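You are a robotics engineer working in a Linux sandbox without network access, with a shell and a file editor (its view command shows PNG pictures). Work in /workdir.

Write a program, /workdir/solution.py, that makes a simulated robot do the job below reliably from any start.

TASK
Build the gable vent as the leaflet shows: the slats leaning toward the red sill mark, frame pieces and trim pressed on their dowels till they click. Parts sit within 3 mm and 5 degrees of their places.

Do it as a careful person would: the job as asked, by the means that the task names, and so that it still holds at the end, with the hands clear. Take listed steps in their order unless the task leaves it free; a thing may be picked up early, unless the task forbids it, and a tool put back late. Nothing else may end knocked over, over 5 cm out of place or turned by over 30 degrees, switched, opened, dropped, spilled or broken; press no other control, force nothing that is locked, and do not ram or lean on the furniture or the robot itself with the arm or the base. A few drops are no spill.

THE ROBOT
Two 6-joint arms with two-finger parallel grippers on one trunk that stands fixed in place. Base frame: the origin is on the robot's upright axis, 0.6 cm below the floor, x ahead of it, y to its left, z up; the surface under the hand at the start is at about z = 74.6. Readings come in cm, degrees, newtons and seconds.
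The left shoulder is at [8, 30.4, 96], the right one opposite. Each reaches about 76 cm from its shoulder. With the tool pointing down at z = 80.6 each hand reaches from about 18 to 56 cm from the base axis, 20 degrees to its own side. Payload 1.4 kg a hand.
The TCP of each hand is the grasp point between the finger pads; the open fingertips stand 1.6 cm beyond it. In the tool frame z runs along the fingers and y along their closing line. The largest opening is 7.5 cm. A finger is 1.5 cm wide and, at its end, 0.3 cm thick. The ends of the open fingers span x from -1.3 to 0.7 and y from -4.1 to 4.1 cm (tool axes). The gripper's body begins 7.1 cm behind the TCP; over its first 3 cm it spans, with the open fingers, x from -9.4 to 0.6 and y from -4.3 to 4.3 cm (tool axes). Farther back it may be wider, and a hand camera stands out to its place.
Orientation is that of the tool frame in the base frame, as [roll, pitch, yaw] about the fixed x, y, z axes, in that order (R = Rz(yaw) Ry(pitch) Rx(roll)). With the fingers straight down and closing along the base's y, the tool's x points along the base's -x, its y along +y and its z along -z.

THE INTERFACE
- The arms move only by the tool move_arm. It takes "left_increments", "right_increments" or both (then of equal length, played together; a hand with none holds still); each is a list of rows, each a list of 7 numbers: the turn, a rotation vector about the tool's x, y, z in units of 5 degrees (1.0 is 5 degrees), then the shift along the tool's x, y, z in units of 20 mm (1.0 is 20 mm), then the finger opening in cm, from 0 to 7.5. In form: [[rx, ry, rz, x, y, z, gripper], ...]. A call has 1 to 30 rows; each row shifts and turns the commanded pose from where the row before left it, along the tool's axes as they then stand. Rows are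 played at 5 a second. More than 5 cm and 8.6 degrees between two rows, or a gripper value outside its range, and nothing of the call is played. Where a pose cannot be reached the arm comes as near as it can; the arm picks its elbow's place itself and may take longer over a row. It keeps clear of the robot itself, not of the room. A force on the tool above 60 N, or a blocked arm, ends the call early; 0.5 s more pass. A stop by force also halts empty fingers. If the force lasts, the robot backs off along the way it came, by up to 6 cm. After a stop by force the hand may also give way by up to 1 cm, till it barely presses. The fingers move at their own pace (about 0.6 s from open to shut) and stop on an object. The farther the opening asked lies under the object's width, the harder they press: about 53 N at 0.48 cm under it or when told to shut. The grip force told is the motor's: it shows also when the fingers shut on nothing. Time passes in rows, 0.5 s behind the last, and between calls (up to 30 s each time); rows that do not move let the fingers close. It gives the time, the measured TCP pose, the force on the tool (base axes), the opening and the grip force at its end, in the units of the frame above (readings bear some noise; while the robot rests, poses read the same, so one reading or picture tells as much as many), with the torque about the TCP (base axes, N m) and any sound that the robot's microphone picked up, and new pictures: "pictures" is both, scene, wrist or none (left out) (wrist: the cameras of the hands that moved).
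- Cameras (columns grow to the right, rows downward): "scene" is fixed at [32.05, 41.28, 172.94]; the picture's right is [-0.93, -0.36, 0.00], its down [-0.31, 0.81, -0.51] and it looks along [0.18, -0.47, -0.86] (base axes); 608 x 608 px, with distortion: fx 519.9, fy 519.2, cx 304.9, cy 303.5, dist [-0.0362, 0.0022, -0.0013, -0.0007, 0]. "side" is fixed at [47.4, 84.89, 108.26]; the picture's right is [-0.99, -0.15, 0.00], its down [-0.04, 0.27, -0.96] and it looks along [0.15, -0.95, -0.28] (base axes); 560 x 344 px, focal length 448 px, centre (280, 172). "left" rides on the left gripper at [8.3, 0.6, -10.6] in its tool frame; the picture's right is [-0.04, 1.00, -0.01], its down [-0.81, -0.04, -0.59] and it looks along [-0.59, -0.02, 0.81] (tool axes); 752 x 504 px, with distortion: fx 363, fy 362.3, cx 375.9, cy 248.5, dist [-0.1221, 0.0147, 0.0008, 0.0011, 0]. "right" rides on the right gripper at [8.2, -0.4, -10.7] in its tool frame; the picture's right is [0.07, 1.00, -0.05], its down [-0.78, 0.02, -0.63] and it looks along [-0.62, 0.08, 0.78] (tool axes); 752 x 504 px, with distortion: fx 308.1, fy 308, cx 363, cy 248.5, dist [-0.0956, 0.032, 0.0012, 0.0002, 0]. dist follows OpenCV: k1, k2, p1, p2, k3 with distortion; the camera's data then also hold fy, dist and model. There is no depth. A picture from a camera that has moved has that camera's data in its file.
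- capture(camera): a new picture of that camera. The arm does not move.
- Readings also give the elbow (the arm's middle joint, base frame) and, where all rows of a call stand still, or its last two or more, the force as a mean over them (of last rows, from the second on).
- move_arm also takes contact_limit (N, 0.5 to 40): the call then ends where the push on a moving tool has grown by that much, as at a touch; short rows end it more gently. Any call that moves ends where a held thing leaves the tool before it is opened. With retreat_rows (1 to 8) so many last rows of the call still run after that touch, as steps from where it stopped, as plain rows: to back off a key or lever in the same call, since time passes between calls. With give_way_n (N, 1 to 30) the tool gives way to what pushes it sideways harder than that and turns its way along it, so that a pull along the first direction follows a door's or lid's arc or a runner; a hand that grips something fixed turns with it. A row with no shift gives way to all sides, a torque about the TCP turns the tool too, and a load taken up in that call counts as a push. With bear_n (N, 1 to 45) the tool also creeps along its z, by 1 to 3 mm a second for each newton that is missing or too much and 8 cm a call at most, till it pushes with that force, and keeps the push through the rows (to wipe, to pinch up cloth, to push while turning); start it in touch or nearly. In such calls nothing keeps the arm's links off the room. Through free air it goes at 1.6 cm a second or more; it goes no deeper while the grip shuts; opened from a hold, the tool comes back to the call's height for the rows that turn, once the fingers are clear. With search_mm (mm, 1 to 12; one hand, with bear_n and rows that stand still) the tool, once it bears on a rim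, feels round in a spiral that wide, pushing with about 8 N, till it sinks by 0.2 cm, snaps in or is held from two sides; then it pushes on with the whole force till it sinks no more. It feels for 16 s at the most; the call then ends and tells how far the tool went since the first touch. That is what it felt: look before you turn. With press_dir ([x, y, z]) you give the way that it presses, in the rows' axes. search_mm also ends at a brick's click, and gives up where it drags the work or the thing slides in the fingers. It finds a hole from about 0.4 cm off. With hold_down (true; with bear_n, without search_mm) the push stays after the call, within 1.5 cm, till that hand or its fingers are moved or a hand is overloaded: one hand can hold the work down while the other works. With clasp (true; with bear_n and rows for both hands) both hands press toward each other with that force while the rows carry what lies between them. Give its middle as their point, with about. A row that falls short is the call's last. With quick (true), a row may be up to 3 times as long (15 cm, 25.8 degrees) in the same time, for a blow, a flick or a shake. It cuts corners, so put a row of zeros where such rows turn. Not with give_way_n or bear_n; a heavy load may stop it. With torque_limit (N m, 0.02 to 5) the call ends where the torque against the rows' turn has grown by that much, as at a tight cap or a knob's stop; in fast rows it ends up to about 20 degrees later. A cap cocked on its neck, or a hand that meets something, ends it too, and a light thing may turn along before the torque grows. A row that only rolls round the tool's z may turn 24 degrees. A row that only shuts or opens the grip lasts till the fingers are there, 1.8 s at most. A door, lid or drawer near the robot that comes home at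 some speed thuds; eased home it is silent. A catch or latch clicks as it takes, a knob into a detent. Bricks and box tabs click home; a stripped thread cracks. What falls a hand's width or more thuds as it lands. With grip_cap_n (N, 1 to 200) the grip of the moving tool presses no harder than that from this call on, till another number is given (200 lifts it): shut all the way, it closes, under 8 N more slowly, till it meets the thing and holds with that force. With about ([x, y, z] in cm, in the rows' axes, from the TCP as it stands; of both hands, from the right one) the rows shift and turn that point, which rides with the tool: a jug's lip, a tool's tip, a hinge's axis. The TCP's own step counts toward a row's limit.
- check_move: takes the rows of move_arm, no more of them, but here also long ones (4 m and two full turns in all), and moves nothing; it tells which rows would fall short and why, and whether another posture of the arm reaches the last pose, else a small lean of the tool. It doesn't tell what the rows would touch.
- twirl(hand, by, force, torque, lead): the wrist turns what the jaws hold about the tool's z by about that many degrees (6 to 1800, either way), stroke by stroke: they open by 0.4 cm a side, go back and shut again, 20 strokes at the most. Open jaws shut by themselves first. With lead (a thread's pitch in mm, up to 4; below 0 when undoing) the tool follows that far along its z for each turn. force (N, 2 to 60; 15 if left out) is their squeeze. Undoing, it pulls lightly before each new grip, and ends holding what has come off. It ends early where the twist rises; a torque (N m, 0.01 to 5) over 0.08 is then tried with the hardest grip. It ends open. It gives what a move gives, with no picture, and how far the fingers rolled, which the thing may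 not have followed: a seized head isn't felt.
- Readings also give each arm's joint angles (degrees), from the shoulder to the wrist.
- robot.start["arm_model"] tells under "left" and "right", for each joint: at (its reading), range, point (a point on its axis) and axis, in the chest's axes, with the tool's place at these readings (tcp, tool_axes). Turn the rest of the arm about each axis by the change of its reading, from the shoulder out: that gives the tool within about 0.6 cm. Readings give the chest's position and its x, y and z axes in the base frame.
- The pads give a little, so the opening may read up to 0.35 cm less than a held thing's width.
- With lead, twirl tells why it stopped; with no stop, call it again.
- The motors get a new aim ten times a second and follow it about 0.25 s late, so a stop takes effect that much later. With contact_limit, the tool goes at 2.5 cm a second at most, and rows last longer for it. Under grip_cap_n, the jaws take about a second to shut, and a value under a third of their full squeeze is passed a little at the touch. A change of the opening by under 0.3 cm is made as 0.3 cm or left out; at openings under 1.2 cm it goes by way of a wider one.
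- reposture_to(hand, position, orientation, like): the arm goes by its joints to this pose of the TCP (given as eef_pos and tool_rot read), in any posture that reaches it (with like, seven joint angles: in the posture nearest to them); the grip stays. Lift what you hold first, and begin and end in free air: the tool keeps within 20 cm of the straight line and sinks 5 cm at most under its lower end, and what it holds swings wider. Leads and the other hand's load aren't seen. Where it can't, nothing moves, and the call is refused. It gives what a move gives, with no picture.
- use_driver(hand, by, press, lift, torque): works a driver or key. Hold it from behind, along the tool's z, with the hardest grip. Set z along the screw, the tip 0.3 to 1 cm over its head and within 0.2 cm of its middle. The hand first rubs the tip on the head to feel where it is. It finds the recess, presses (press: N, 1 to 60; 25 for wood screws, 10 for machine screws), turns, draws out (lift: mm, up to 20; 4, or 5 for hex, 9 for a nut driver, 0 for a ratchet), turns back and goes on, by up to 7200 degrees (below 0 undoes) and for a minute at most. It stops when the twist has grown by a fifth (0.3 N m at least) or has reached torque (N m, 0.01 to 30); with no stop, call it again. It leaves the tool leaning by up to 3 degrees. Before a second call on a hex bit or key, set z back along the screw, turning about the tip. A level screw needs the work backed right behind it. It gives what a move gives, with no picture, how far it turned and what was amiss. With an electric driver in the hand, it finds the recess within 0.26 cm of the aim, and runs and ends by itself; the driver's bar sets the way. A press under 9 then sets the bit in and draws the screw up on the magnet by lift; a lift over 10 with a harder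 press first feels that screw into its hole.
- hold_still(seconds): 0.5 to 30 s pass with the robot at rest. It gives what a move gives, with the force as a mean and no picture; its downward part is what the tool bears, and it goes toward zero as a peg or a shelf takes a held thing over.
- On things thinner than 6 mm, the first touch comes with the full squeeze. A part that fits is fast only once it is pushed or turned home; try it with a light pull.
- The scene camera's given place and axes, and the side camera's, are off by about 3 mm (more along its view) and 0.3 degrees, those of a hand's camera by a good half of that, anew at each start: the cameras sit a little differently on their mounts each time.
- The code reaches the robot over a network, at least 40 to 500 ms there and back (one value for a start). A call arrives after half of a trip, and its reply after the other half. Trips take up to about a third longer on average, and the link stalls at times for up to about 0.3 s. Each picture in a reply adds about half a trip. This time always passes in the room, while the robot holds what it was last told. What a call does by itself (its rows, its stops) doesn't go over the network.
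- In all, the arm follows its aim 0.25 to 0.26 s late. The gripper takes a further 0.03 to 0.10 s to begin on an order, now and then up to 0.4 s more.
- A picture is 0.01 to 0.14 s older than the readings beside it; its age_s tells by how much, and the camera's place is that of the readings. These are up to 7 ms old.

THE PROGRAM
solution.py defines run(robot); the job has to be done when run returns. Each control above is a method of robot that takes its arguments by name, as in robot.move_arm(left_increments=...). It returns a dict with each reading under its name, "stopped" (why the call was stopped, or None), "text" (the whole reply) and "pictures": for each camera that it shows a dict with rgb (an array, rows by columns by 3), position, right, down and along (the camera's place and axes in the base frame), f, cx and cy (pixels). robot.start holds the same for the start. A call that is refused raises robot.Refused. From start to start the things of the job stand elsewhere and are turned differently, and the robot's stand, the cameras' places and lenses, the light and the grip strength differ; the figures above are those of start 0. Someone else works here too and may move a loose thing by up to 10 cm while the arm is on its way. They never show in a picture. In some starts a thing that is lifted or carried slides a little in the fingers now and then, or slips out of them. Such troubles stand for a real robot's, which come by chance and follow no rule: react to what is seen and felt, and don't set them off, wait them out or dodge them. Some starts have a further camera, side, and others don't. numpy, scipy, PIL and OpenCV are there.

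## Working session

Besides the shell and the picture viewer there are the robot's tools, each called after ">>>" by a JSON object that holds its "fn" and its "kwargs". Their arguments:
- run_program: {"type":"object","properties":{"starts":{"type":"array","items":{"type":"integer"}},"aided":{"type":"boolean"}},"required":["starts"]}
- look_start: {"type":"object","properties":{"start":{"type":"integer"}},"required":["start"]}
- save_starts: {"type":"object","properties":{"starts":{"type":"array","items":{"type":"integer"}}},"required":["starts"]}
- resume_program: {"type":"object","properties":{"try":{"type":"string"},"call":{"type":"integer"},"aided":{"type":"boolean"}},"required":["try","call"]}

Start 0 reads:
time_s: 0.0
left_eef_pos: [31.14, 36.66, 96.09]
left_tool_rot: [179.0, -0.6, -179.6]
left_contact_force: [0.9, -0.3, -0.1]
left_wrist_torque: [0.03, 0.0, -0.03]
left_width: 7.49
left_gripper_force: 0.1
left_joint angles: [-12.2, 7.2, 0.0, 101.3, 71.8, 91.1, -11.7]
left_elbow: [11.2, 31.1, 122.18]
right_eef_pos: [30.37, -39.44, 96.2]
right_tool_rot: [-179.3, 0.4, -179.2]
right_contact_force: [-0.5, 1.2, 0.0]
right_wrist_torque: [0.0, 0.0, 0.02]
right_width: 7.49
right_gripper_force: 0.1
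right_joint angles: [-17.7, 6.2, 0.0, 102.1, 71.1, 90.6, -18.5]
right_elbow: [10.62, -31.49, 122.21]
chest position: [-0.0, 0.01, 96.01]
chest axes: [[1.0, 0.0, 0.0], [0.0, 1.0, 0.0], [0.0, 0.0, 1.0]]
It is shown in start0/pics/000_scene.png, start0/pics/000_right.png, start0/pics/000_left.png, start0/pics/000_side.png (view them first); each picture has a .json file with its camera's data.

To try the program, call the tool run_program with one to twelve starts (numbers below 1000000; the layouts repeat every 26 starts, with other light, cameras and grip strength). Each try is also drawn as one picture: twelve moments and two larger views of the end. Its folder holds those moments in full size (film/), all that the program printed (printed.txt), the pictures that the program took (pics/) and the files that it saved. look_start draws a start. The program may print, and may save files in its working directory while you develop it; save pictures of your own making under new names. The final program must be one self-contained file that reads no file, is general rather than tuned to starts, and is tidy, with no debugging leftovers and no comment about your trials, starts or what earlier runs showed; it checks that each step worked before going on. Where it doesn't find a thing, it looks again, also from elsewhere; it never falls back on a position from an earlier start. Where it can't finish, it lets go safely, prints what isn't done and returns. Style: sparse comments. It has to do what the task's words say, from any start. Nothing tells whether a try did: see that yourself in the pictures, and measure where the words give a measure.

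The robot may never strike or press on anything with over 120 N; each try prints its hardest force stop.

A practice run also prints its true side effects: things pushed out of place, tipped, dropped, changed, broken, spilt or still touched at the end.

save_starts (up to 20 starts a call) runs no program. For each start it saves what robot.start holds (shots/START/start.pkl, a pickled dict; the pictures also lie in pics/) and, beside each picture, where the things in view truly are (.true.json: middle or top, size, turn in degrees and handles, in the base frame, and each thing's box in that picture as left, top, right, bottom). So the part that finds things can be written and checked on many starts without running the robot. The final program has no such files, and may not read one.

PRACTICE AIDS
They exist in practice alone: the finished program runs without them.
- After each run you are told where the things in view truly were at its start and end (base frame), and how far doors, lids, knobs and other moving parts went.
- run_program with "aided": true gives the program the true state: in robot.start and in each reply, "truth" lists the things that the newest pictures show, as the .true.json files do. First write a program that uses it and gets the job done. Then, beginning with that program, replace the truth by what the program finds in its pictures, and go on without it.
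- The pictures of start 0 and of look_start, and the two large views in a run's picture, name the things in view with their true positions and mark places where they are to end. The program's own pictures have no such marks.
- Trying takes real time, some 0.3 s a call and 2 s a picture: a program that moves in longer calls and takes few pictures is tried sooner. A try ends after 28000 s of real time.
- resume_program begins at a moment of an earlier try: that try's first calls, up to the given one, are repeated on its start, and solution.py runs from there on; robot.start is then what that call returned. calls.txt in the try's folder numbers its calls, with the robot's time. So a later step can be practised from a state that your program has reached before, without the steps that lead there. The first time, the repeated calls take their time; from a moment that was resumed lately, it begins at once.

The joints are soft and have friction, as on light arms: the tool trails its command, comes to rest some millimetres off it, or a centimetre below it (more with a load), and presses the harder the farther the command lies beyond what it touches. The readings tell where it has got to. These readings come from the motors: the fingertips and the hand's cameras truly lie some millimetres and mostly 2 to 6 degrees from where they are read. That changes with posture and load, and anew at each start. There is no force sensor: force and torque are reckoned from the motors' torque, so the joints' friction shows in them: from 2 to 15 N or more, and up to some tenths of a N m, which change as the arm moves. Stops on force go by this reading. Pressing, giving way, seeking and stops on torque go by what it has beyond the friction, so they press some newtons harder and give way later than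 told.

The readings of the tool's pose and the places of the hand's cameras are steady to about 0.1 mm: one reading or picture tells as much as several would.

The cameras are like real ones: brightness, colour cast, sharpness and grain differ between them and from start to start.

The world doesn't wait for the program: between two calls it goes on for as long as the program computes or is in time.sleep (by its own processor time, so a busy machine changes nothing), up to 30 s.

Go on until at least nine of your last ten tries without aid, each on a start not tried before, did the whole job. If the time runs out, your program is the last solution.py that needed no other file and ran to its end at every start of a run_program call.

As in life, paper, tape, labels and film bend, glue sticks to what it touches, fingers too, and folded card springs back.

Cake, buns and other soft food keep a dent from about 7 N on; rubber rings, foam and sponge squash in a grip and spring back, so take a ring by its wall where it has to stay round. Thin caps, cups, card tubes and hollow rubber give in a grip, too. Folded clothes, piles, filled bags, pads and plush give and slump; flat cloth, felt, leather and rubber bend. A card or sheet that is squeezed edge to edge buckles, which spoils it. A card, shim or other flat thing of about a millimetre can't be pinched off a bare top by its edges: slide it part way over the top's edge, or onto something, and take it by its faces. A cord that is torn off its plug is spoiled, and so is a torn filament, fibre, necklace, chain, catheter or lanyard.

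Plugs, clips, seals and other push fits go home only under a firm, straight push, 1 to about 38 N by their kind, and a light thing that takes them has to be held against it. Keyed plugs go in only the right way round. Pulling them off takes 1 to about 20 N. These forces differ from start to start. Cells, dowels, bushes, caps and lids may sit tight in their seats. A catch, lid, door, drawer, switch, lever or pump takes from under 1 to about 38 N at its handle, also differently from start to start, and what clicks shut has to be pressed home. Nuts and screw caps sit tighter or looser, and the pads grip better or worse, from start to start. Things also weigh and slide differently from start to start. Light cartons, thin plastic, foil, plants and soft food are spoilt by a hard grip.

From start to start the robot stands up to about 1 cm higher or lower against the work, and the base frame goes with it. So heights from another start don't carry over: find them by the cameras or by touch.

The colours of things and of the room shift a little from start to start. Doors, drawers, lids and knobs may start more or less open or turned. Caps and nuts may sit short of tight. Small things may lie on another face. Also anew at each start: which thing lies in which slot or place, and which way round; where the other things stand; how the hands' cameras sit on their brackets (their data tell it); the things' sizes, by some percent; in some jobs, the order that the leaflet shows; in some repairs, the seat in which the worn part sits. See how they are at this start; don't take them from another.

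```bash
cd /workdir && ls -laR . | head -50 && for f in start0/pics/*.json; do echo $f; cat $f; echo; done; nproc; free -g; python3 -c "import cv2, scipy, numpy; print(cv2.__version__, scipy.__version__, numpy.__version__)"; pip list 2>/dev/null
```

```text
.:
total 16
drwxr-xr-x  4 agent agent 4096 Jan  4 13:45 .
drwxr-xr-x 22 root  root  4096 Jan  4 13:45 ..
drwxr-xr-x  2 agent agent 4096 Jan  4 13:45 pics
drwxr-xr-x  3 agent agent 4096 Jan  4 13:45 start0

./pics:
total 8
drwxr-xr-x 2 agent agent 4096 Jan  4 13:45 .
drwxr-xr-x 4 agent agent 4096 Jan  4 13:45 ..

./start0:
total 12
drwxr-xr-x 3 agent agent 4096 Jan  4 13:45 .
drwxr-xr-x 4 agent agent 4096 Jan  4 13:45 ..
drwxr-xr-x 2 agent agent 4096 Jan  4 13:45 pics

./start0/pics:
total 2060
drwxr-xr-x 2 agent agent   4096 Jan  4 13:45 .
drwxr-xr-x 3 agent agent   4096 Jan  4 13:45 ..
-rw-r--r-- 1 agent agent    273 Jan  1  1970 000_left.json
-rw-r--r-- 1 agent agent 503973 Jan  1  1970 000_left.png
-rw-r--r-- 1 agent agent    274 Jan  1  1970 000_right.json
-rw-r--r-- 1 agent agent 594411 Jan  1  1970 000_right.png
-rw-r--r-- 1 agent agent    275 Jan  1  1970 000_scene.json
-rw-r--r-- 1 agent agent 627873 Jan  1  1970 000_scene.png
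-rw-r--r-- 1 agent agent    196 Jan  1  1970 000_side.json
-rw-r--r-- 1 agent agent 347911 Jan  1  1970 000_side.png
start0/pics/000_left.json
{"position": [23.0, 37.05, 106.84], "right": [0.0384, 0.9988, 0.0281], "down": [0.8146, -0.0476, 0.5781], "along": [0.5788, 0.0007, -0.8154], "f": 363.0, "cx": 375.9, "cy": 248.5, "fy": 362.3, "dist": [-0.1221, 0.0147, 0.0008, 0.0011, 0], "model": "radial", "age_s": 0.026}
start0/pics/000_right.json
{"position": [22.18, -39.71, 106.91], "right": [-0.0785, 0.9962, 0.0369], "down": [0.7736, 0.0375, 0.6327], "along": [0.6289, 0.0782, -0.7736], "f": 308.1, "cx": 363.0, "cy": 248.5, "fy": 308.0, "dist": [-0.0956, 0.032, 0.0012, 0.0002, 0], "model": "radial", "age_s": 0.016}
start0/pics/000_scene.json
{"position": [32.05, 41.28, 172.94], "right": [-0.9344, -0.3562, 0.0], "down": [-0.307, 0.8052, -0.5073], "along": [0.1807, -0.474, -0.8618], "f": 519.9, "cx": 304.9, "cy": 303.5, "fy": 519.2, "dist": [-0.0362, 0.0022, -0.0013, -0.0007, 0], "model": "radial", "age_s": 0.015}
start0/pics/000_side.json
{"position": [47.4, 84.89, 108.26], "right": [-0.9882, -0.1531, 0.0], "down": [-0.0422, 0.2725, -0.9612], "along": [0.1472, -0.9499, -0.2757], "f": 447.8, "cx": 280.0, "cy": 172.0, "age_s": 0.047}
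2
               total        used        free      shared  buff/cache   available
Mem:               3           0           3           0           0           3
Swap:              0           0           0
4.12.0 1.16.1 2.3.5
```

View /workdir/start0/pics/000_scene.png

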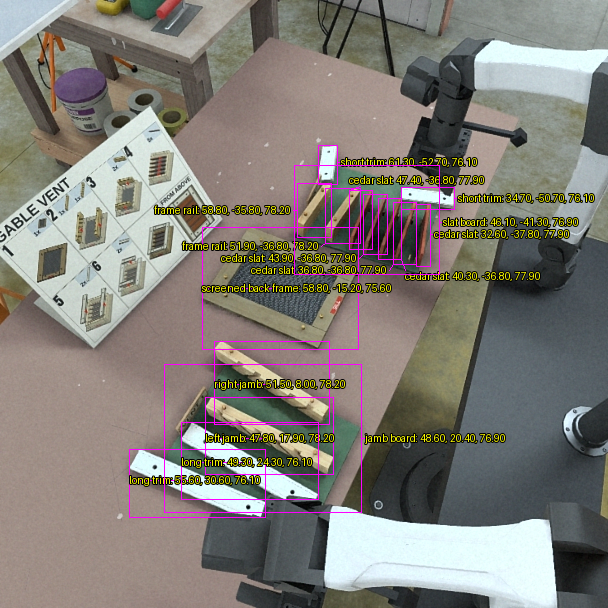

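View /workdir/start0/pics/000_right.png

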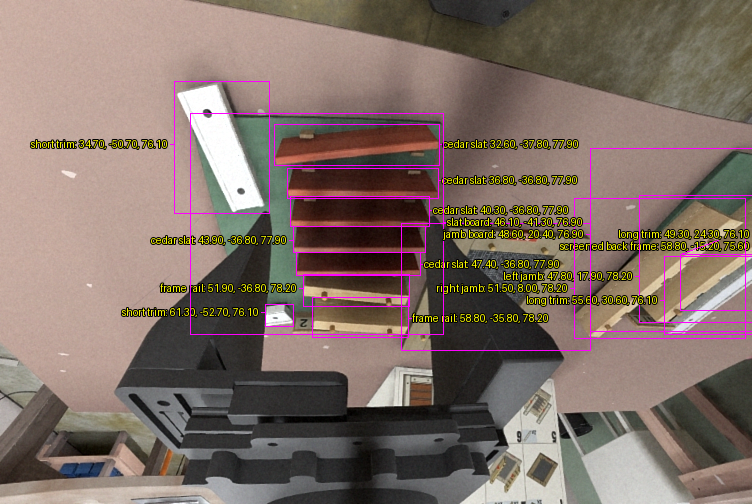

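View /workdir/start0/pics/000_left.png

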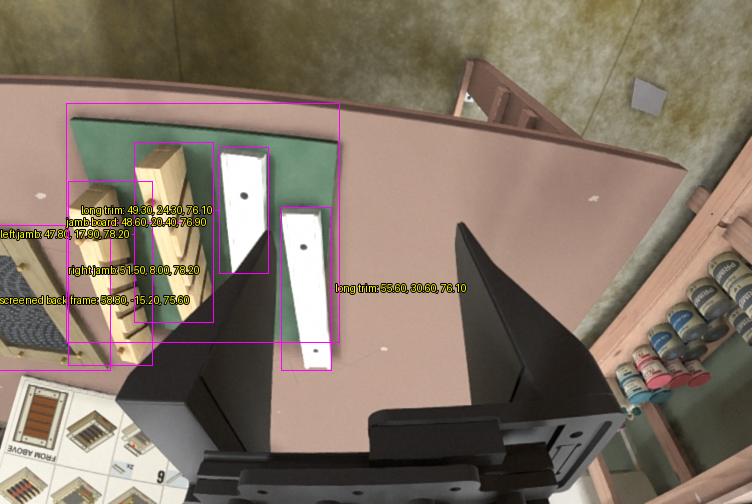

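View /workdir/start0/pics/000_side.png

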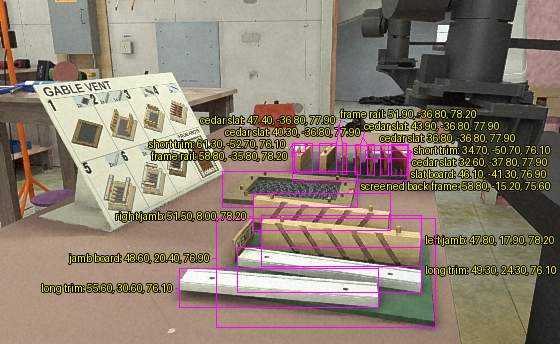

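>>> {"fn": "save_starts", "kwargs": {"starts": [0,1,2,3,4,5,6,7,8,9,10,11,12,13,14,15]}}

```text
shots/0: start.pkl, pics/000_scene.true.json, pics/000_right.true.json, pics/000_left.true.json, pics/000_side.true.json
shots/1: start.pkl, pics/000_scene.true.json, pics/000_right.true.json, pics/000_left.true.json, pics/000_side.true.json
shots/2: start.pkl, pics/000_scene.true.json, pics/000_right.true.json, pics/000_left.true.json, pics/000_side.true.json
shots/3: start.pkl, pics/000_scene.true.json, pics/000_right.true.json, pics/000_left.true.json, pics/000_side.true.json
shots/4: start.pkl, pics/000_scene.true.json, pics/000_right.true.json, pics/000_left.true.json, pics/000_side.true.json
shots/5: start.pkl, pics/000_scene.true.json, pics/000_right.true.json, pics/000_left.true.json, pics/000_side.true.json
shots/6: start.pkl, pics/000_scene.true.json, pics/000_right.true.json, pics/000_left.true.json, pics/000_side.true.json
shots/7: start.pkl, pics/000_scene.true.json, pics/000_right.true.json, pics/000_left.true.json, pics/000_side.true.json
shots/8: start.pkl, pics/000_scene.true.json, pics/000_right.true.json, pics/000_left.true.json, pics/000_side.true.json
shots/9: start.pkl, pics/000_scene.true.json, pics/000_right.true.json, pics/000_left.true.json, pics/000_side.true.json
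shots/10: start.pkl, pics/000_scene.true.json, pics/000_right.true.json, pics/000_left.true.json, pics/000_side.true.json
shots/11: start.pkl, pics/000_scene.true.json, pics/000_right.true.json, pics/000_left.true.json, pics/000_side.true.json
shots/12: start.pkl, pics/000_scene.true.json, pics/000_right.true.json, pics/000_left.true.json, pics/000_side.true.json
shots/13: start.pkl, pics/000_scene.true.json, pics/000_right.true.json, pics/000_left.true.json, pics/000_side.true.json
shots/14: start.pkl, pics/000_scene.true.json, pics/000_right.true.json, pics/000_left.true.json, pics/000_side.true.json
shots/15: start.pkl, pics/000_scene.true.json, pics/000_right.true.json, pics/000_left.true.json, pics/000_side.true.json
```

```bash
cd /workdir && ls -la shots/0 shots/0/pics && cat shots/0/pics/000_scene.true.json && python3 -c "
import pickle
s=pickle.load(open('shots/0/start.pkl','rb'))
for k,v in s.items():
    if k!='pictures': print(k,':',v)
for k,v in s['pictures'].items(): print(k,{a:(b if a!='rgb' else b.shape) for a,b in v.items()})
"
```

```text
shots/0:
total 3888
drwxr-xr-x  3 agent agent    4096 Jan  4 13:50 .
drwxr-xr-x 18 agent agent    4096 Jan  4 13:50 ..
drwxr-xr-x  2 agent agent    4096 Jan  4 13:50 pics
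-rw-r--r--  1 agent agent 3966314 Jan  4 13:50 start.pkl

shots/0/pics:
total 2116
drwxr-xr-x 2 agent agent   4096 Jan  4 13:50 .
drwxr-xr-x 3 agent agent   4096 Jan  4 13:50 ..
-rw-r--r-- 1 agent agent    273 Jan  1  1970 000_left.json
-rw-r--r-- 1 agent agent 517892 Jan  1  1970 000_left.png
-rw-r--r-- 1 agent agent   2339 Jan  1  1970 000_left.true.json
-rw-r--r-- 1 agent agent    274 Jan  1  1970 000_right.json
-rw-r--r-- 1 agent agent 611144 Jan  1  1970 000_right.png
-rw-r--r-- 1 agent agent   2630 Jan  1  1970 000_right.true.json
-rw-r--r-- 1 agent agent    275 Jan  1  1970 000_scene.json
-rw-r--r-- 1 agent agent 640309 Jan  1  1970 000_scene.png
-rw-r--r-- 1 agent agent   2631 Jan  1  1970 000_scene.true.json
-rw-r--r-- 1 agent agent    196 Jan  1  1970 000_side.json
-rw-r--r-- 1 agent agent 344898 Jan  1  1970 000_side.png
-rw-r--r-- 1 agent agent   2631 Jan  1  1970 000_side.true.json
{"time_s": 0.0, "things": [{"name": "screened back frame", "centre": [58.8, -15.2, 75.6], "size": [22.0, 28.0, 2.1], "yaw": -94.0, "tilt": 0, "foot_top_z": [74.6, 76.7], "box": [202, 227, 358, 349]}, {"name": "cedar slat", "centre": [32.6, -37.8, 77.9], "size": [14.7, 0.7, 5.0], "yaw": 98.0, "tilt": 0, "foot_top_z": [75.4, 80.4], "box": [416, 204, 430, 266]}, {"name": "cedar slat", "centre": [36.8, -36.8, 77.9], "size": [14.7, 0.7, 5.0], "yaw": 90.0, "tilt": 0, "foot_top_z": [75.4, 80.4], "box": [393, 202, 416, 264]}, {"name": "cedar slat", "centre": [40.3, -36.8, 77.9], "size": [14.7, 0.7, 5.0], "yaw": 90.0, "tilt": 0, "foot_top_z": [75.4, 80.4], "box": [378, 198, 401, 259]}, {"name": "cedar slat", "centre": [43.9, -36.8, 77.9], "size": [14.7, 0.7, 5.0], "yaw": 90.0, "tilt": 0, "foot_top_z": [75.4, 80.4], "box": [363, 194, 387, 254]}, {"name": "cedar slat", "centre": [47.4, -36.8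, 77.9], "size": [14.7, 0.7, 5.0], "yaw": 90.0, "tilt": 0, "foot_top_z": [75.4, 80.4], "box": [349, 190, 372, 249]}, {"name": "left jamb", "centre": [47.8, 17.9, 78.2], "size": [2.2, 25.2, 5.7], "yaw": 84.0, "tilt": 0, "foot_top_z": [75.4, 81.1], "box": [205, 397, 333, 474]}, {"name": "right jamb", "centre": [51.5, 8.0, 78.2], "size": [2.2, 25.2, 5.7], "yaw": -102.0, "tilt": 0, "foot_top_z": [75.4, 81.1], "box": [214, 341, 329, 424]}, {"name": "frame rail", "centre": [51.9, -36.8, 78.2], "size": [13.7, 1.9, 5.7], "yaw": -99.0, "tilt": 0, "foot_top_z": [75.4, 81.1], "box": [325, 188, 360, 243]}, {"name": "frame rail", "centre": [58.8, -35.8, 78.2], "size": [13.7, 1.9, 5.7], "yaw": 82.0, "tilt": 0, "foot_top_z": [75.4, 81.1], "box": [297, 183, 331, 237]}, {"name": "long trim", "centre": [55.6, 30.6, 76.1], "size": [3.7, 27.0, 1.5], "yaw": -91.0, "tilt": 0, "foot_top_z": [75.4, 76.9], "box": [129, 449, 265, 517]}, {"name": "long trim", "centre": [49.3, 24.3, 76.1], "size": [3.7, 27.0, 1.5], "yaw": 82.0, "tilt": 0, "foot_top_z": [75.4, 76.9], "box": [181, 422, 318, 499]}, {"name": "short trim", "centre": [34.7, -50.7, 76.1], "size": [12.8, 3.7, 1.5], "yaw": 12.0, "tilt": 0, "foot_top_z": [75.4, 76.9], "box": [401, 187, 454, 209]}, {"name": "short trim", "centre": [61.3, -52.7, 76.1], "size": [12.8, 3.7, 1.5], "yaw": 104.0, "tilt": 14, "foot_top_z": [74.6, 77.7], "box": [318, 145, 337, 184]}, {"name": "slat board", "centre": [46.1, -41.3, 76.9], "size": [25.2, 29.8, 4.7], "yaw": -90.0, "tilt": 0, "foot_top_z": [74.6, 79.2], "box": [294, 165, 439, 274]}, {"name": "jamb board", "centre": [48.6, 20.4, 76.9], "size": [25.2, 29.8, 4.7], "yaw": -97.0, "tilt": 0, "foot_top_z": [74.6, 79.2], "box": [164, 364, 361, 512]}]}stopped : None
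text : time_s: 0.0
left_eef_pos: [31.14, 36.66, 96.09]
left_tool_rot: [179.0, -0.6, -179.6]
left_contact_force: [0.9, -0.3, -0.1]
left_wrist_torque: [0.03, 0.0, -0.03]
left_width: 7.49
left_gripper_force: 0.1
left_joint angles: [-12.2, 7.2, 0.0, 101.3, 71.8, 91.1, -11.7]
left_elbow: [11.2, 31.1, 122.18]
right_eef_pos: [30.37, -39.44, 96.2]
right_tool_rot: [-179.3, 0.4, -179.2]
right_contact_force: [-0.5, 1.2, 0.0]
right_wrist_torque: [0.0, 0.0, 0.02]
right_width: 7.49
right_gripper_force: 0.1
right_joint angles: [-17.7, 6.2, 0.0, 102.1, 71.1, 90.6, -18.5]
right_elbow: [10.62, -31.49, 122.21]
chest position: [-0.0, 0.01, 96.01]
chest axes: [[1.0, 0.0, 0.0], [0.0, 1.0, 0.0], [0.0, 0.0, 1.0]]
time_s : 0.0
left_eef_pos : [31.14, 36.66, 96.09]
left_tool_rot : [179.0, -0.6, -179.6]
left_contact_force : [0.9, -0.3, -0.1]
left_wrist_torque : [0.03, 0.0, -0.03]
left_width : 7.49
left_gripper_force : 0.1
left_joint angles : [-12.2, 7.2, 0.0, 101.3, 71.8, 91.1, -11.7]
left_elbow : [11.2, 31.1, 122.18]
right_eef_pos : [30.37, -39.44, 96.2]
right_tool_rot : [-179.3, 0.4, -179.2]
right_contact_force : [-0.5, 1.2, 0.0]
right_wrist_torque : [0.0, 0.0, 0.02]
right_width : 7.49
right_gripper_force : 0.1
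right_joint angles : [-17.7, 6.2, 0.0, 102.1, 71.1, 90.6, -18.5]
right_elbow : [10.62, -31.49, 122.21]
chest position : [-0.0, 0.01, 96.01]
chest axes : [[1.0, 0.0, 0.0], [0.0, 1.0, 0.0], [0.0, 0.0, 1.0]]
arm_model : {'left': {'at': [-12.19, 7.25, 0.0, 101.31, 71.85, 91.08, -11.74], 'range': [[-148.0, 173.0], [-88.0, 118.0], [0.0, 0.0], [2.0, 175.0], [-88.0, 88.0], [2.0, 178.0], [-118.0, 118.0]], 'point': [[6.0, 30.0, -4.09], [7.96, 30.42, 0.0], [7.96, 30.42, 0.0], [11.21, 31.12, 26.19], [35.78, 36.43, 24.08], [39.59, 37.26, 16.65], [35.69, 36.48, 13.15]], 'axis': [[0.0, 0.0, -1.0], [-0.2111, 0.9775, 0.0], [0.0, 0.0, 0.0], [-0.2111, 0.9775, 0.0], [-0.2111, 0.9775, 0.0], [0.9774, 0.2111, -0.007], [0.0108, -0.017, 0.9998]], 'slides': [False, False, False, False, False, False, False], 'tcp': [31.15, 36.67, 0.1], 'tool_axes': [[-0.9999, -0.0078, 0.0107], [-0.0077, 0.9998, 0.017], [-0.0108, 0.017, -0.9998]]}, 'right': {'at': [-17.69, 6.2, 0.0, 102.1, 71.07, 90.57, -18.52], 'range': [[-148.0, 173.0], [-88.0, 118.0], [0.0, 0.0], [2.0, 175.0], [-88.0, 88.0], [2.0, 178.0], [-118.0, 118.0]], 'point': [[6.0, -30.0, -4.09], [7.91, -30.61, 0.0], [7.91, -30.61, 0.0], [10.62, -31.47, 26.25], [34.58, -39.11, 24.25], [38.42, -40.34, 16.89], [34.68, -39.18, 13.32]], 'axis': [[0.0, 0.0, 1.0], [0.3038, 0.9527, 0.0], [0.0, 0.0, 0.0], [0.3038, 0.9527, 0.0], [0.3038, 0.9527, 0.0], [-0.9527, 0.3038, -0.0109], [0.0073, -0.0128, -0.9999]], 'slides': [False, False, False, False, False, False, False], 'tcp': [30.38, -39.42, 0.19], 'tool_axes': [[-0.9999, -0.0145, -0.0071], [-0.0144, 0.9998, -0.0129], [0.0073, -0.0128, -0.9999]]}}
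scene {'position': array([ 32.05,  41.28, 172.94]), 'right': array([-0.9344, -0.3562,  0.    ]), 'down': array([-0.307 ,  0.8052, -0.5073]), 'along': array([ 0.1807, -0.474 , -0.8618]), 'f': 519.9, 'cx': 304.9, 'cy': 303.5, 'fy': 519.2, 'dist': array([-0.0362,  0.0022, -0.0013, -0.0007,  0.    ]), 'model': 'radial', 'age_s': 0.015, 'rgb': (608, 608, 3)}
right {'position': array([ 22.18, -39.71, 106.91]), 'right': array([-0.0785,  0.9962,  0.0369]), 'down': array([0.7736, 0.0375, 0.6327]), 'along': array([ 0.6289,  0.0782, -0.7736]), 'f': 308.1, 'cx': 363.0, 'cy': 248.5, 'fy': 308.0, 'dist': array([-0.0956,  0.032 ,  0.0012,  0.0002,  0.    ]), 'model': 'radial', 'age_s': 0.016, 'rgb': (504, 752, 3)}
left {'position': array([ 23.  ,  37.05, 106.84]), 'right': array([0.0384, 0.9988, 0.0281]), 'down': array([ 0.8146, -0.0476,  0.5781]), 'along': array([ 5.788e-01,  7.000e-04, -8.154e-01]), 'f': 363.0, 'cx': 375.9, 'cy': 248.5, 'fy': 362.3, 'dist': array([-0.1221,  0.0147,  0.0008,  0.0011,  0.    ]), 'model': 'radial', 'age_s': 0.026, 'rgb': (504, 752, 3)}
side {'position': array([ 47.4 ,  84.89, 108.26]), 'right': array([-0.9882, -0.1531,  0.    ]), 'down': array([-0.0422,  0.2725, -0.9612]), 'along': array([ 0.1472, -0.9499, -0.2757]), 'f': 447.8, 'cx': 280.0, 'cy': 172.0, 'age_s': 0.047, 'rgb': (344, 560, 3)}
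```

>>> {"fn": "save_starts", "kwargs": {"starts": [16,17,18,19,20,21,22,23,24,25,26,27,28,29,30,31]}}

```text
shots/16: start.pkl, pics/000_scene.true.json, pics/000_right.true.json, pics/000_left.true.json, pics/000_side.true.json
shots/17: start.pkl, pics/000_scene.true.json, pics/000_right.true.json, pics/000_left.true.json, pics/000_side.true.json
shots/18: start.pkl, pics/000_scene.true.json, pics/000_right.true.json, pics/000_left.true.json, pics/000_side.true.json
shots/19: start.pkl, pics/000_scene.true.json, pics/000_right.true.json, pics/000_left.true.json, pics/000_side.true.json
shots/20: start.pkl, pics/000_scene.true.json, pics/000_right.true.json, pics/000_left.true.json, pics/000_side.true.json
shots/21: start.pkl, pics/000_scene.true.json, pics/000_right.true.json, pics/000_left.true.json, pics/000_side.true.json
shots/22: start.pkl, pics/000_scene.true.json, pics/000_right.true.json, pics/000_left.true.json, pics/000_side.true.json
shots/23: start.pkl, pics/000_scene.true.json, pics/000_right.true.json, pics/000_left.true.json, pics/000_side.true.json
shots/24: start.pkl, pics/000_scene.true.json, pics/000_right.true.json, pics/000_left.true.json, pics/000_side.true.json
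shots/25: start.pkl, pics/000_scene.true.json, pics/000_right.true.json, pics/000_left.true.json, pics/000_side.true.json
shots/26: start.pkl, pics/000_scene.true.json, pics/000_right.true.json, pics/000_left.true.json, pics/000_side.true.json
shots/27: start.pkl, pics/000_scene.true.json, pics/000_right.true.json, pics/000_left.true.json, pics/000_side.true.json
shots/28: start.pkl, pics/000_scene.true.json, pics/000_right.true.json, pics/000_left.true.json, pics/000_side.true.json
shots/29: start.pkl, pics/000_scene.true.json, pics/000_right.true.json, pics/000_left.true.json, pics/000_side.true.json
shots/30: start.pkl, pics/000_scene.true.json, pics/000_right.true.json, pics/000_left.true.json, pics/000_side.true.json
shots/31: start.pkl, pics/000_scene.true.json, pics/000_right.true.json, pics/000_left.true.json, pics/000_side.true.json
```

```bash
cd /workdir && mkdir -p v && python3 -c "
from PIL import Image
for g in range(2):
    M=Image.new('RGB',(608*3,608*2))
    for i in range(6):
        M.paste(Image.open(f'shots/{g*6+i}/pics/000_scene.png'),(608*(i%3),608*(i//3)))
    M.save(f'v/sc{g}.png')
im=Image.open('shots/0/pics/000_scene.png').crop((0,90,230,360)).resize((1150,1350),Image.LANCZOS); im.save('v/leaf.png')
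"
```

```text
(no output)
```

View /workdir/v/sc0.png

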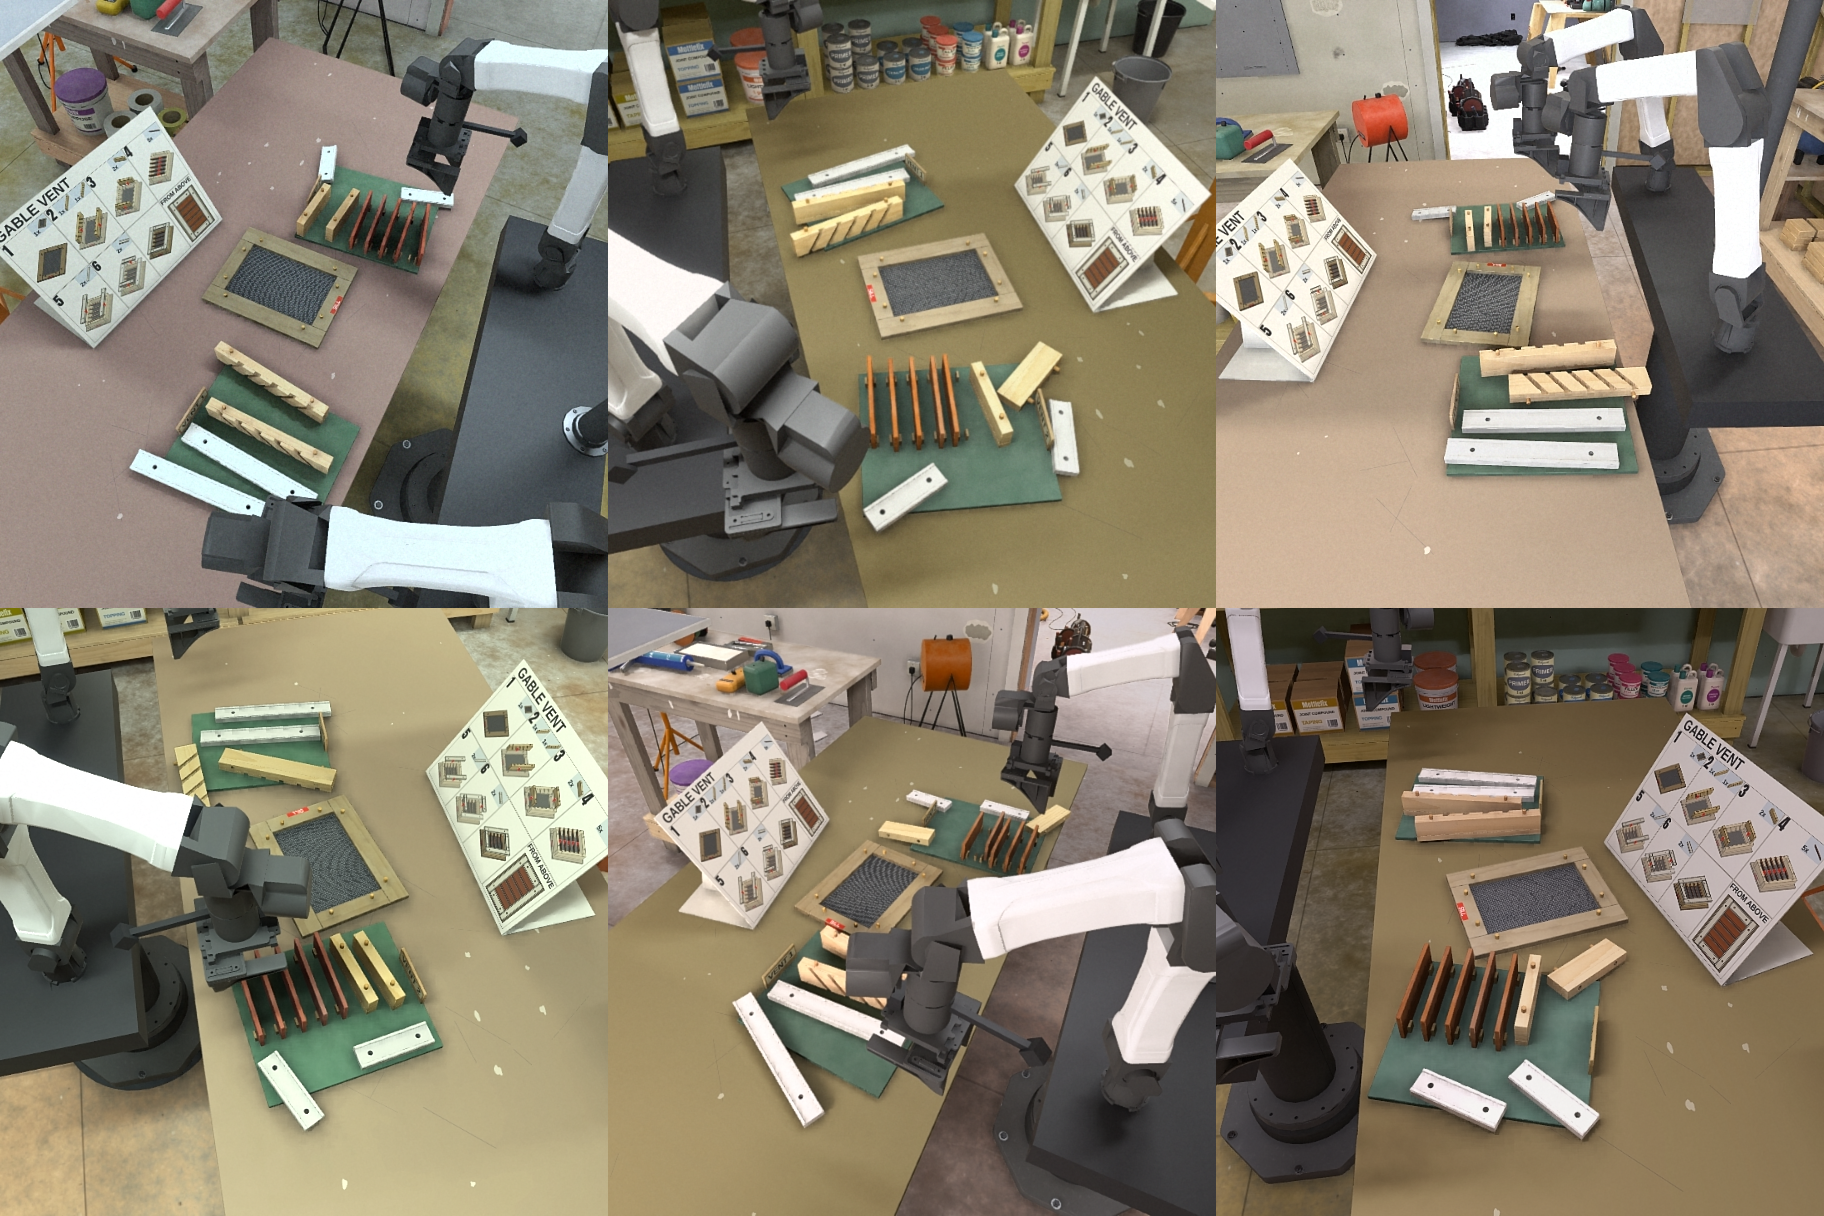

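View /workdir/v/leaf.png

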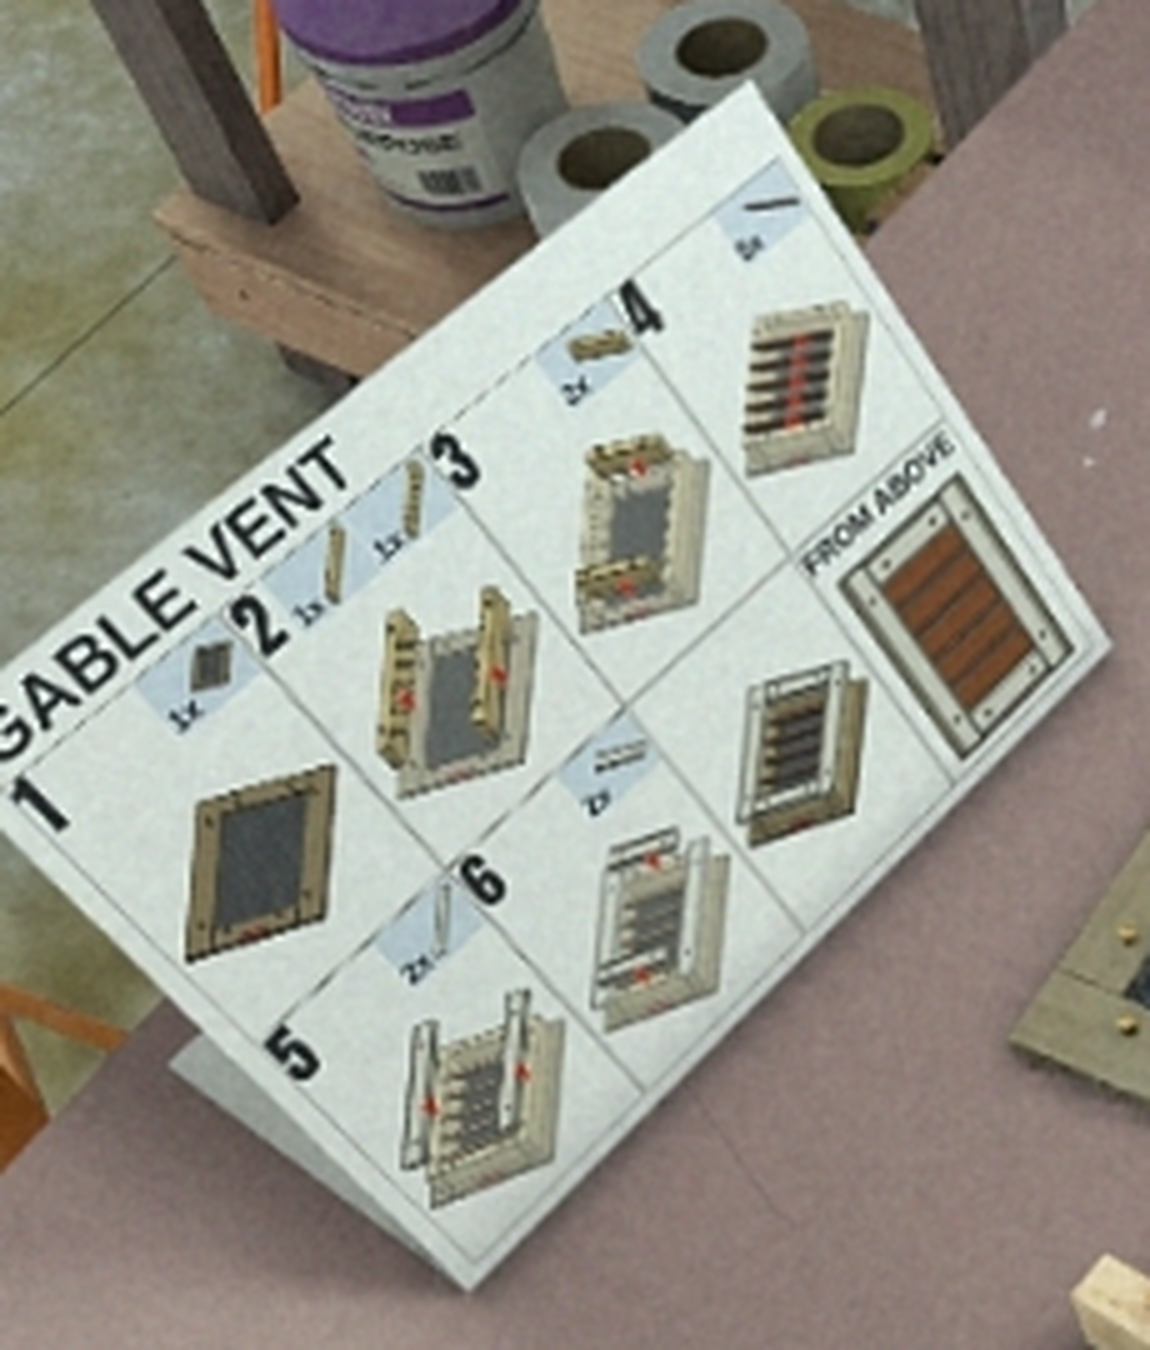

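```bash
cd /workdir && cat > tr.py <<'E'
import json,glob,pickle,numpy as np
def truth(s):
    T={}
    for f in glob.glob(f'shots/{s}/pics/*.true.json'):
        for t in json.load(open(f))['things']:
            T[(t['name'],tuple(t['centre']))]=t
    return sorted(T.values(),key=lambda t:t['name'])
if __name__=='__main__':
  for s in range(32):
    T=truth(s); st=pickle.load(open(f'shots/{s}/start.pkl','rb'))
    o=f"{s} n={len(T)} cam={np.round(st['pictures']['scene']['position']).astype(int)} {'S' if 'side' in st['pictures'] else ''}"
    for t in T:
        if t['name'].startswith('scre'): o+=f" FR {t['centre']} y{t['yaw']:.0f} {t['size']}"
    for t in T:
        if 'jamb' in t['name'] and 'board' not in t['name'] or 'rail' in t['name']: o+=f" |{t['name'][0]} {t['centre'][0]:.0f},{t['centre'][1]:.0f} y{t['yaw']:.0f}"+(f" T{t['tilt']}" if t['tilt'] else '')
    print(o)
E
python3 tr.py
```

```text
0 n=16 cam=[ 32  41 173] S FR [58.8, -15.2, 75.6] y-94 [22.0, 28.0, 2.1] |f 52,-37 y-99 |f 59,-36 y82 |l 48,18 y84 |r 52,8 y-102
1 n=16 cam=[ 33 -77 160] S FR [56.8, 0.7, 75.0] y-88 [22.6, 28.7, 2.2] |f 58,-31 y93 |f 67,-26 y37 T90 |l 43,28 y96 |r 42,19 y107
2 n=16 cam=[ 40  87 141] S FR [50.3, 6.9, 76.0] y-6 [21.8, 27.8, 2.1] |f 52,-22 y94 |f 57,-20 y98 |l 32,33 y-158 T90 |r 37,27 y97
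3 n=16 cam=[ 33 -78 167] S FR [52.3, -11.6, 75.1] y-169 [21.8, 27.7, 2.1] |f 51,-37 y103 |f 55,-38 y-75 |l 30,11 y-96 T90 |r 48,14 y-110 T90
4 n=16 cam=[ 21  74 158] S FR [64.6, -2.6, 76.1] y172 [22.5, 28.6, 2.2] |f 33,-45 y67 T90 |f 65,-25 y1 T90 |l 52,25 y91 |r 53,18 y81
5 n=16 cam=[ 48 -90 151] S FR [59.4, -7.3, 75.7] y-79 [22.7, 28.9, 2.2] |f 55,-33 y73 |f 65,-26 y-146 T94 |l 51,14 y88 |r 48,21 y-103
6 n=16 cam=[  7 -46 175] S FR [53.4, 0.6, 75.9] y95 [23.5, 29.9, 2.3] |f 55,-25 y-81 |f 58,-23 y104 |l 43,18 y-93 |r 43,24 y-85
7 n=16 cam=[ 25 -87 152] S FR [64.0, -12.7, 74.9] y0 [23.3, 29.7, 2.3] |f 54,-39 y77 |f 61,-41 y-87 |l 51,16 y87 |r 53,8 y-89
8 n=16 cam=[ -23 -108  216] S FR [58.8, -9.8, 75.8] y-97 [23.4, 29.7, 2.3] |f 59,-33 y90 |f 51,-33 y59 T90 |l 49,15 y-82 |r 48,23 y-85
9 n=16 cam=[ 29 -55 173] S FR [54.2, 0.6, 75.1] y-87 [22.9, 29.1, 2.2] |f 52,-29 y96 |f 59,-19 y-148 T95 |l 43,26 y83 |r 37,20 y-90
10 n=16 cam=[ 41  76 165] S FR [57.0, 8.3, 74.3] y-81 [23.1, 29.4, 2.3] |f 53,-20 y92 |f 65,-13 y132 T96 |l 45,31 y99 |r 44,22 y105
11 n=16 cam=[  9 -88 191] S FR [62.5, -3.8, 75.5] y-68 [21.9, 27.9, 2.1] |f 52,-34 y80 |f 64,-22 y14 T90 |l 49,26 y-82 |r 51,19 y92
12 n=16 cam=[ 49  81 146] S FR [57.0, 0.3, 74.5] y-81 [22.8, 29.0, 2.2] |f 60,-23 y14 T91 |f 57,-16 y-179 T106 |l 51,25 y87 |r 44,20 y93
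13 n=16 cam=[ 44  48 170] S FR [56.6, -13.7, 74.9] y-96 [22.5, 28.6, 2.2] |f 49,-34 y85 |f 53,-37 y78 |l 42,9 y-119 |r 47,15 y79
14 n=16 cam=[ -6 -99 160] S FR [60.4, -1.7, 75.9] y-77 [22.1, 28.1, 2.2] |f 56,-31 y81 |f 63,-23 y-18 T90 |l 46,24 y-76 |r 48,18 y102
15 n=15 cam=[ 32 -85 204] S FR [61.4, -8.8, 75.8] y179 [23.2, 29.5, 2.3] |f 61,-34 y102 |f 69,-34 y-105 |l 49,12 y-89 |r 50,20 y96
16 n=16 cam=[ -54 -169  215] S FR [51.4, -11.8, 74.4] y-110 [23.1, 29.4, 2.3] |f 47,-40 y66 |f 66,-38 y-87 T90 |l 44,17 y89 |r 46,11 y-91
17 n=16 cam=[ 57 -84 146] S FR [61.1, -3.0, 74.1] y-97 [22.1, 28.1, 2.2] |f 57,-28 y80 |f 63,-22 y-89 T90 |l 49,24 y96 |r 48,16 y101
18 n=16 cam=[ 24 -76 203] S FR [53.1, 2.8, 75.6] y-98 [23.5, 29.9, 2.3] |f 54,-25 y83 |f 61,-23 y92 |l 44,25 y90 |r 44,29 y87
19 n=16 cam=[ 32  91 182] S FR [50.5, -4.0, 75.0] y-107 [22.7, 28.8, 2.2] |f 46,-28 y-96 |f 55,-30 y84 |l 48,23 y93 |r 50,16 y91
20 n=16 cam=[ 50  64 153] S FR [57.2, -10.2, 76.0] y-105 [23.2, 29.5, 2.3] |f 51,-34 y-117 |f 61,-34 y104 T97 |l 46,18 y92 |r 49,10 y96
21 n=16 cam=[ 68 -91 144] S FR [56.5, 0.4, 75.4] y-90 [22.7, 28.9, 2.2] |f 55,-25 y97 |f 66,-20 y-7 T89 |l 49,28 y115 |r 49,19 y113 T11
22 n=16 cam=[ 78 146 173] S FR [53.9, -1.0, 75.3] y-91 [23.2, 29.5, 2.3] |f 46,-29 y96 |f 55,-23 y-145 T90 |l 46,23 y84 |r 45,18 y83
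23 n=16 cam=[ 42 -76 166] S FR [55.9, -9.0, 74.7] y-89 [23.1, 29.4, 2.3] |f 51,-30 y79 |f 57,-37 y-93 T90 |l 42,20 y-103 |r 48,14 y74
24 n=16 cam=[ 28  88 182] S FR [64.6, -13.5, 75.4] y-112 [22.1, 28.1, 2.2] |f 55,-31 y-99 T90 |f 60,-37 y78 |l 55,17 y66 |r 54,11 y55
25 n=16 cam=[ 74 -69 161] S FR [52.2, -3.2, 74.7] y-99 [22.6, 28.8, 2.2] |f 42,-33 y78 |f 54,-25 y33 T93 |l 41,25 y97 |r 44,14 y-78 T7
26 n=16 cam=[ 57  68 149] S FR [58.8, -15.2, 75.6] y-94 [22.0, 28.0, 2.1] |f 52,-37 y-99 |f 59,-36 y82 |l 48,18 y84 |r 52,8 y-102
27 n=16 cam=[-31  76 231] S FR [56.8, 0.7, 75.0] y-88 [22.6, 28.7, 2.2] |f 58,-31 y93 |f 67,-26 y37 T90 |l 43,28 y96 |r 42,19 y107
28 n=16 cam=[ 61 -83 144] S FR [50.3, 6.9, 76.0] y-6 [21.8, 27.8, 2.1] |f 52,-22 y94 |f 57,-20 y98 |l 32,33 y-158 T90 |r 37,27 y97
29 n=16 cam=[ 18 -66 173] S FR [52.2, -11.6, 75.1] y-169 [21.8, 27.7, 2.1] |f 51,-37 y103 |f 55,-38 y-75 |l 30,11 y-96 T90 |r 48,14 y-110 T90
30 n=16 cam=[ 14 -84 198] S FR [64.6, -2.6, 76.1] y172 [22.5, 28.6, 2.2] |f 33,-45 y67 T90 |f 65,-25 y1 T90 |l 52,25 y91 |r 53,18 y81
31 n=16 cam=[ 44 -84 158] S FR [59.4, -7.3, 75.7] y-79 [22.7, 28.9, 2.2] |f 55,-33 y73 |f 65,-26 y-146 T94 |l 51,14 y88 |r 48,21 y-103
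```

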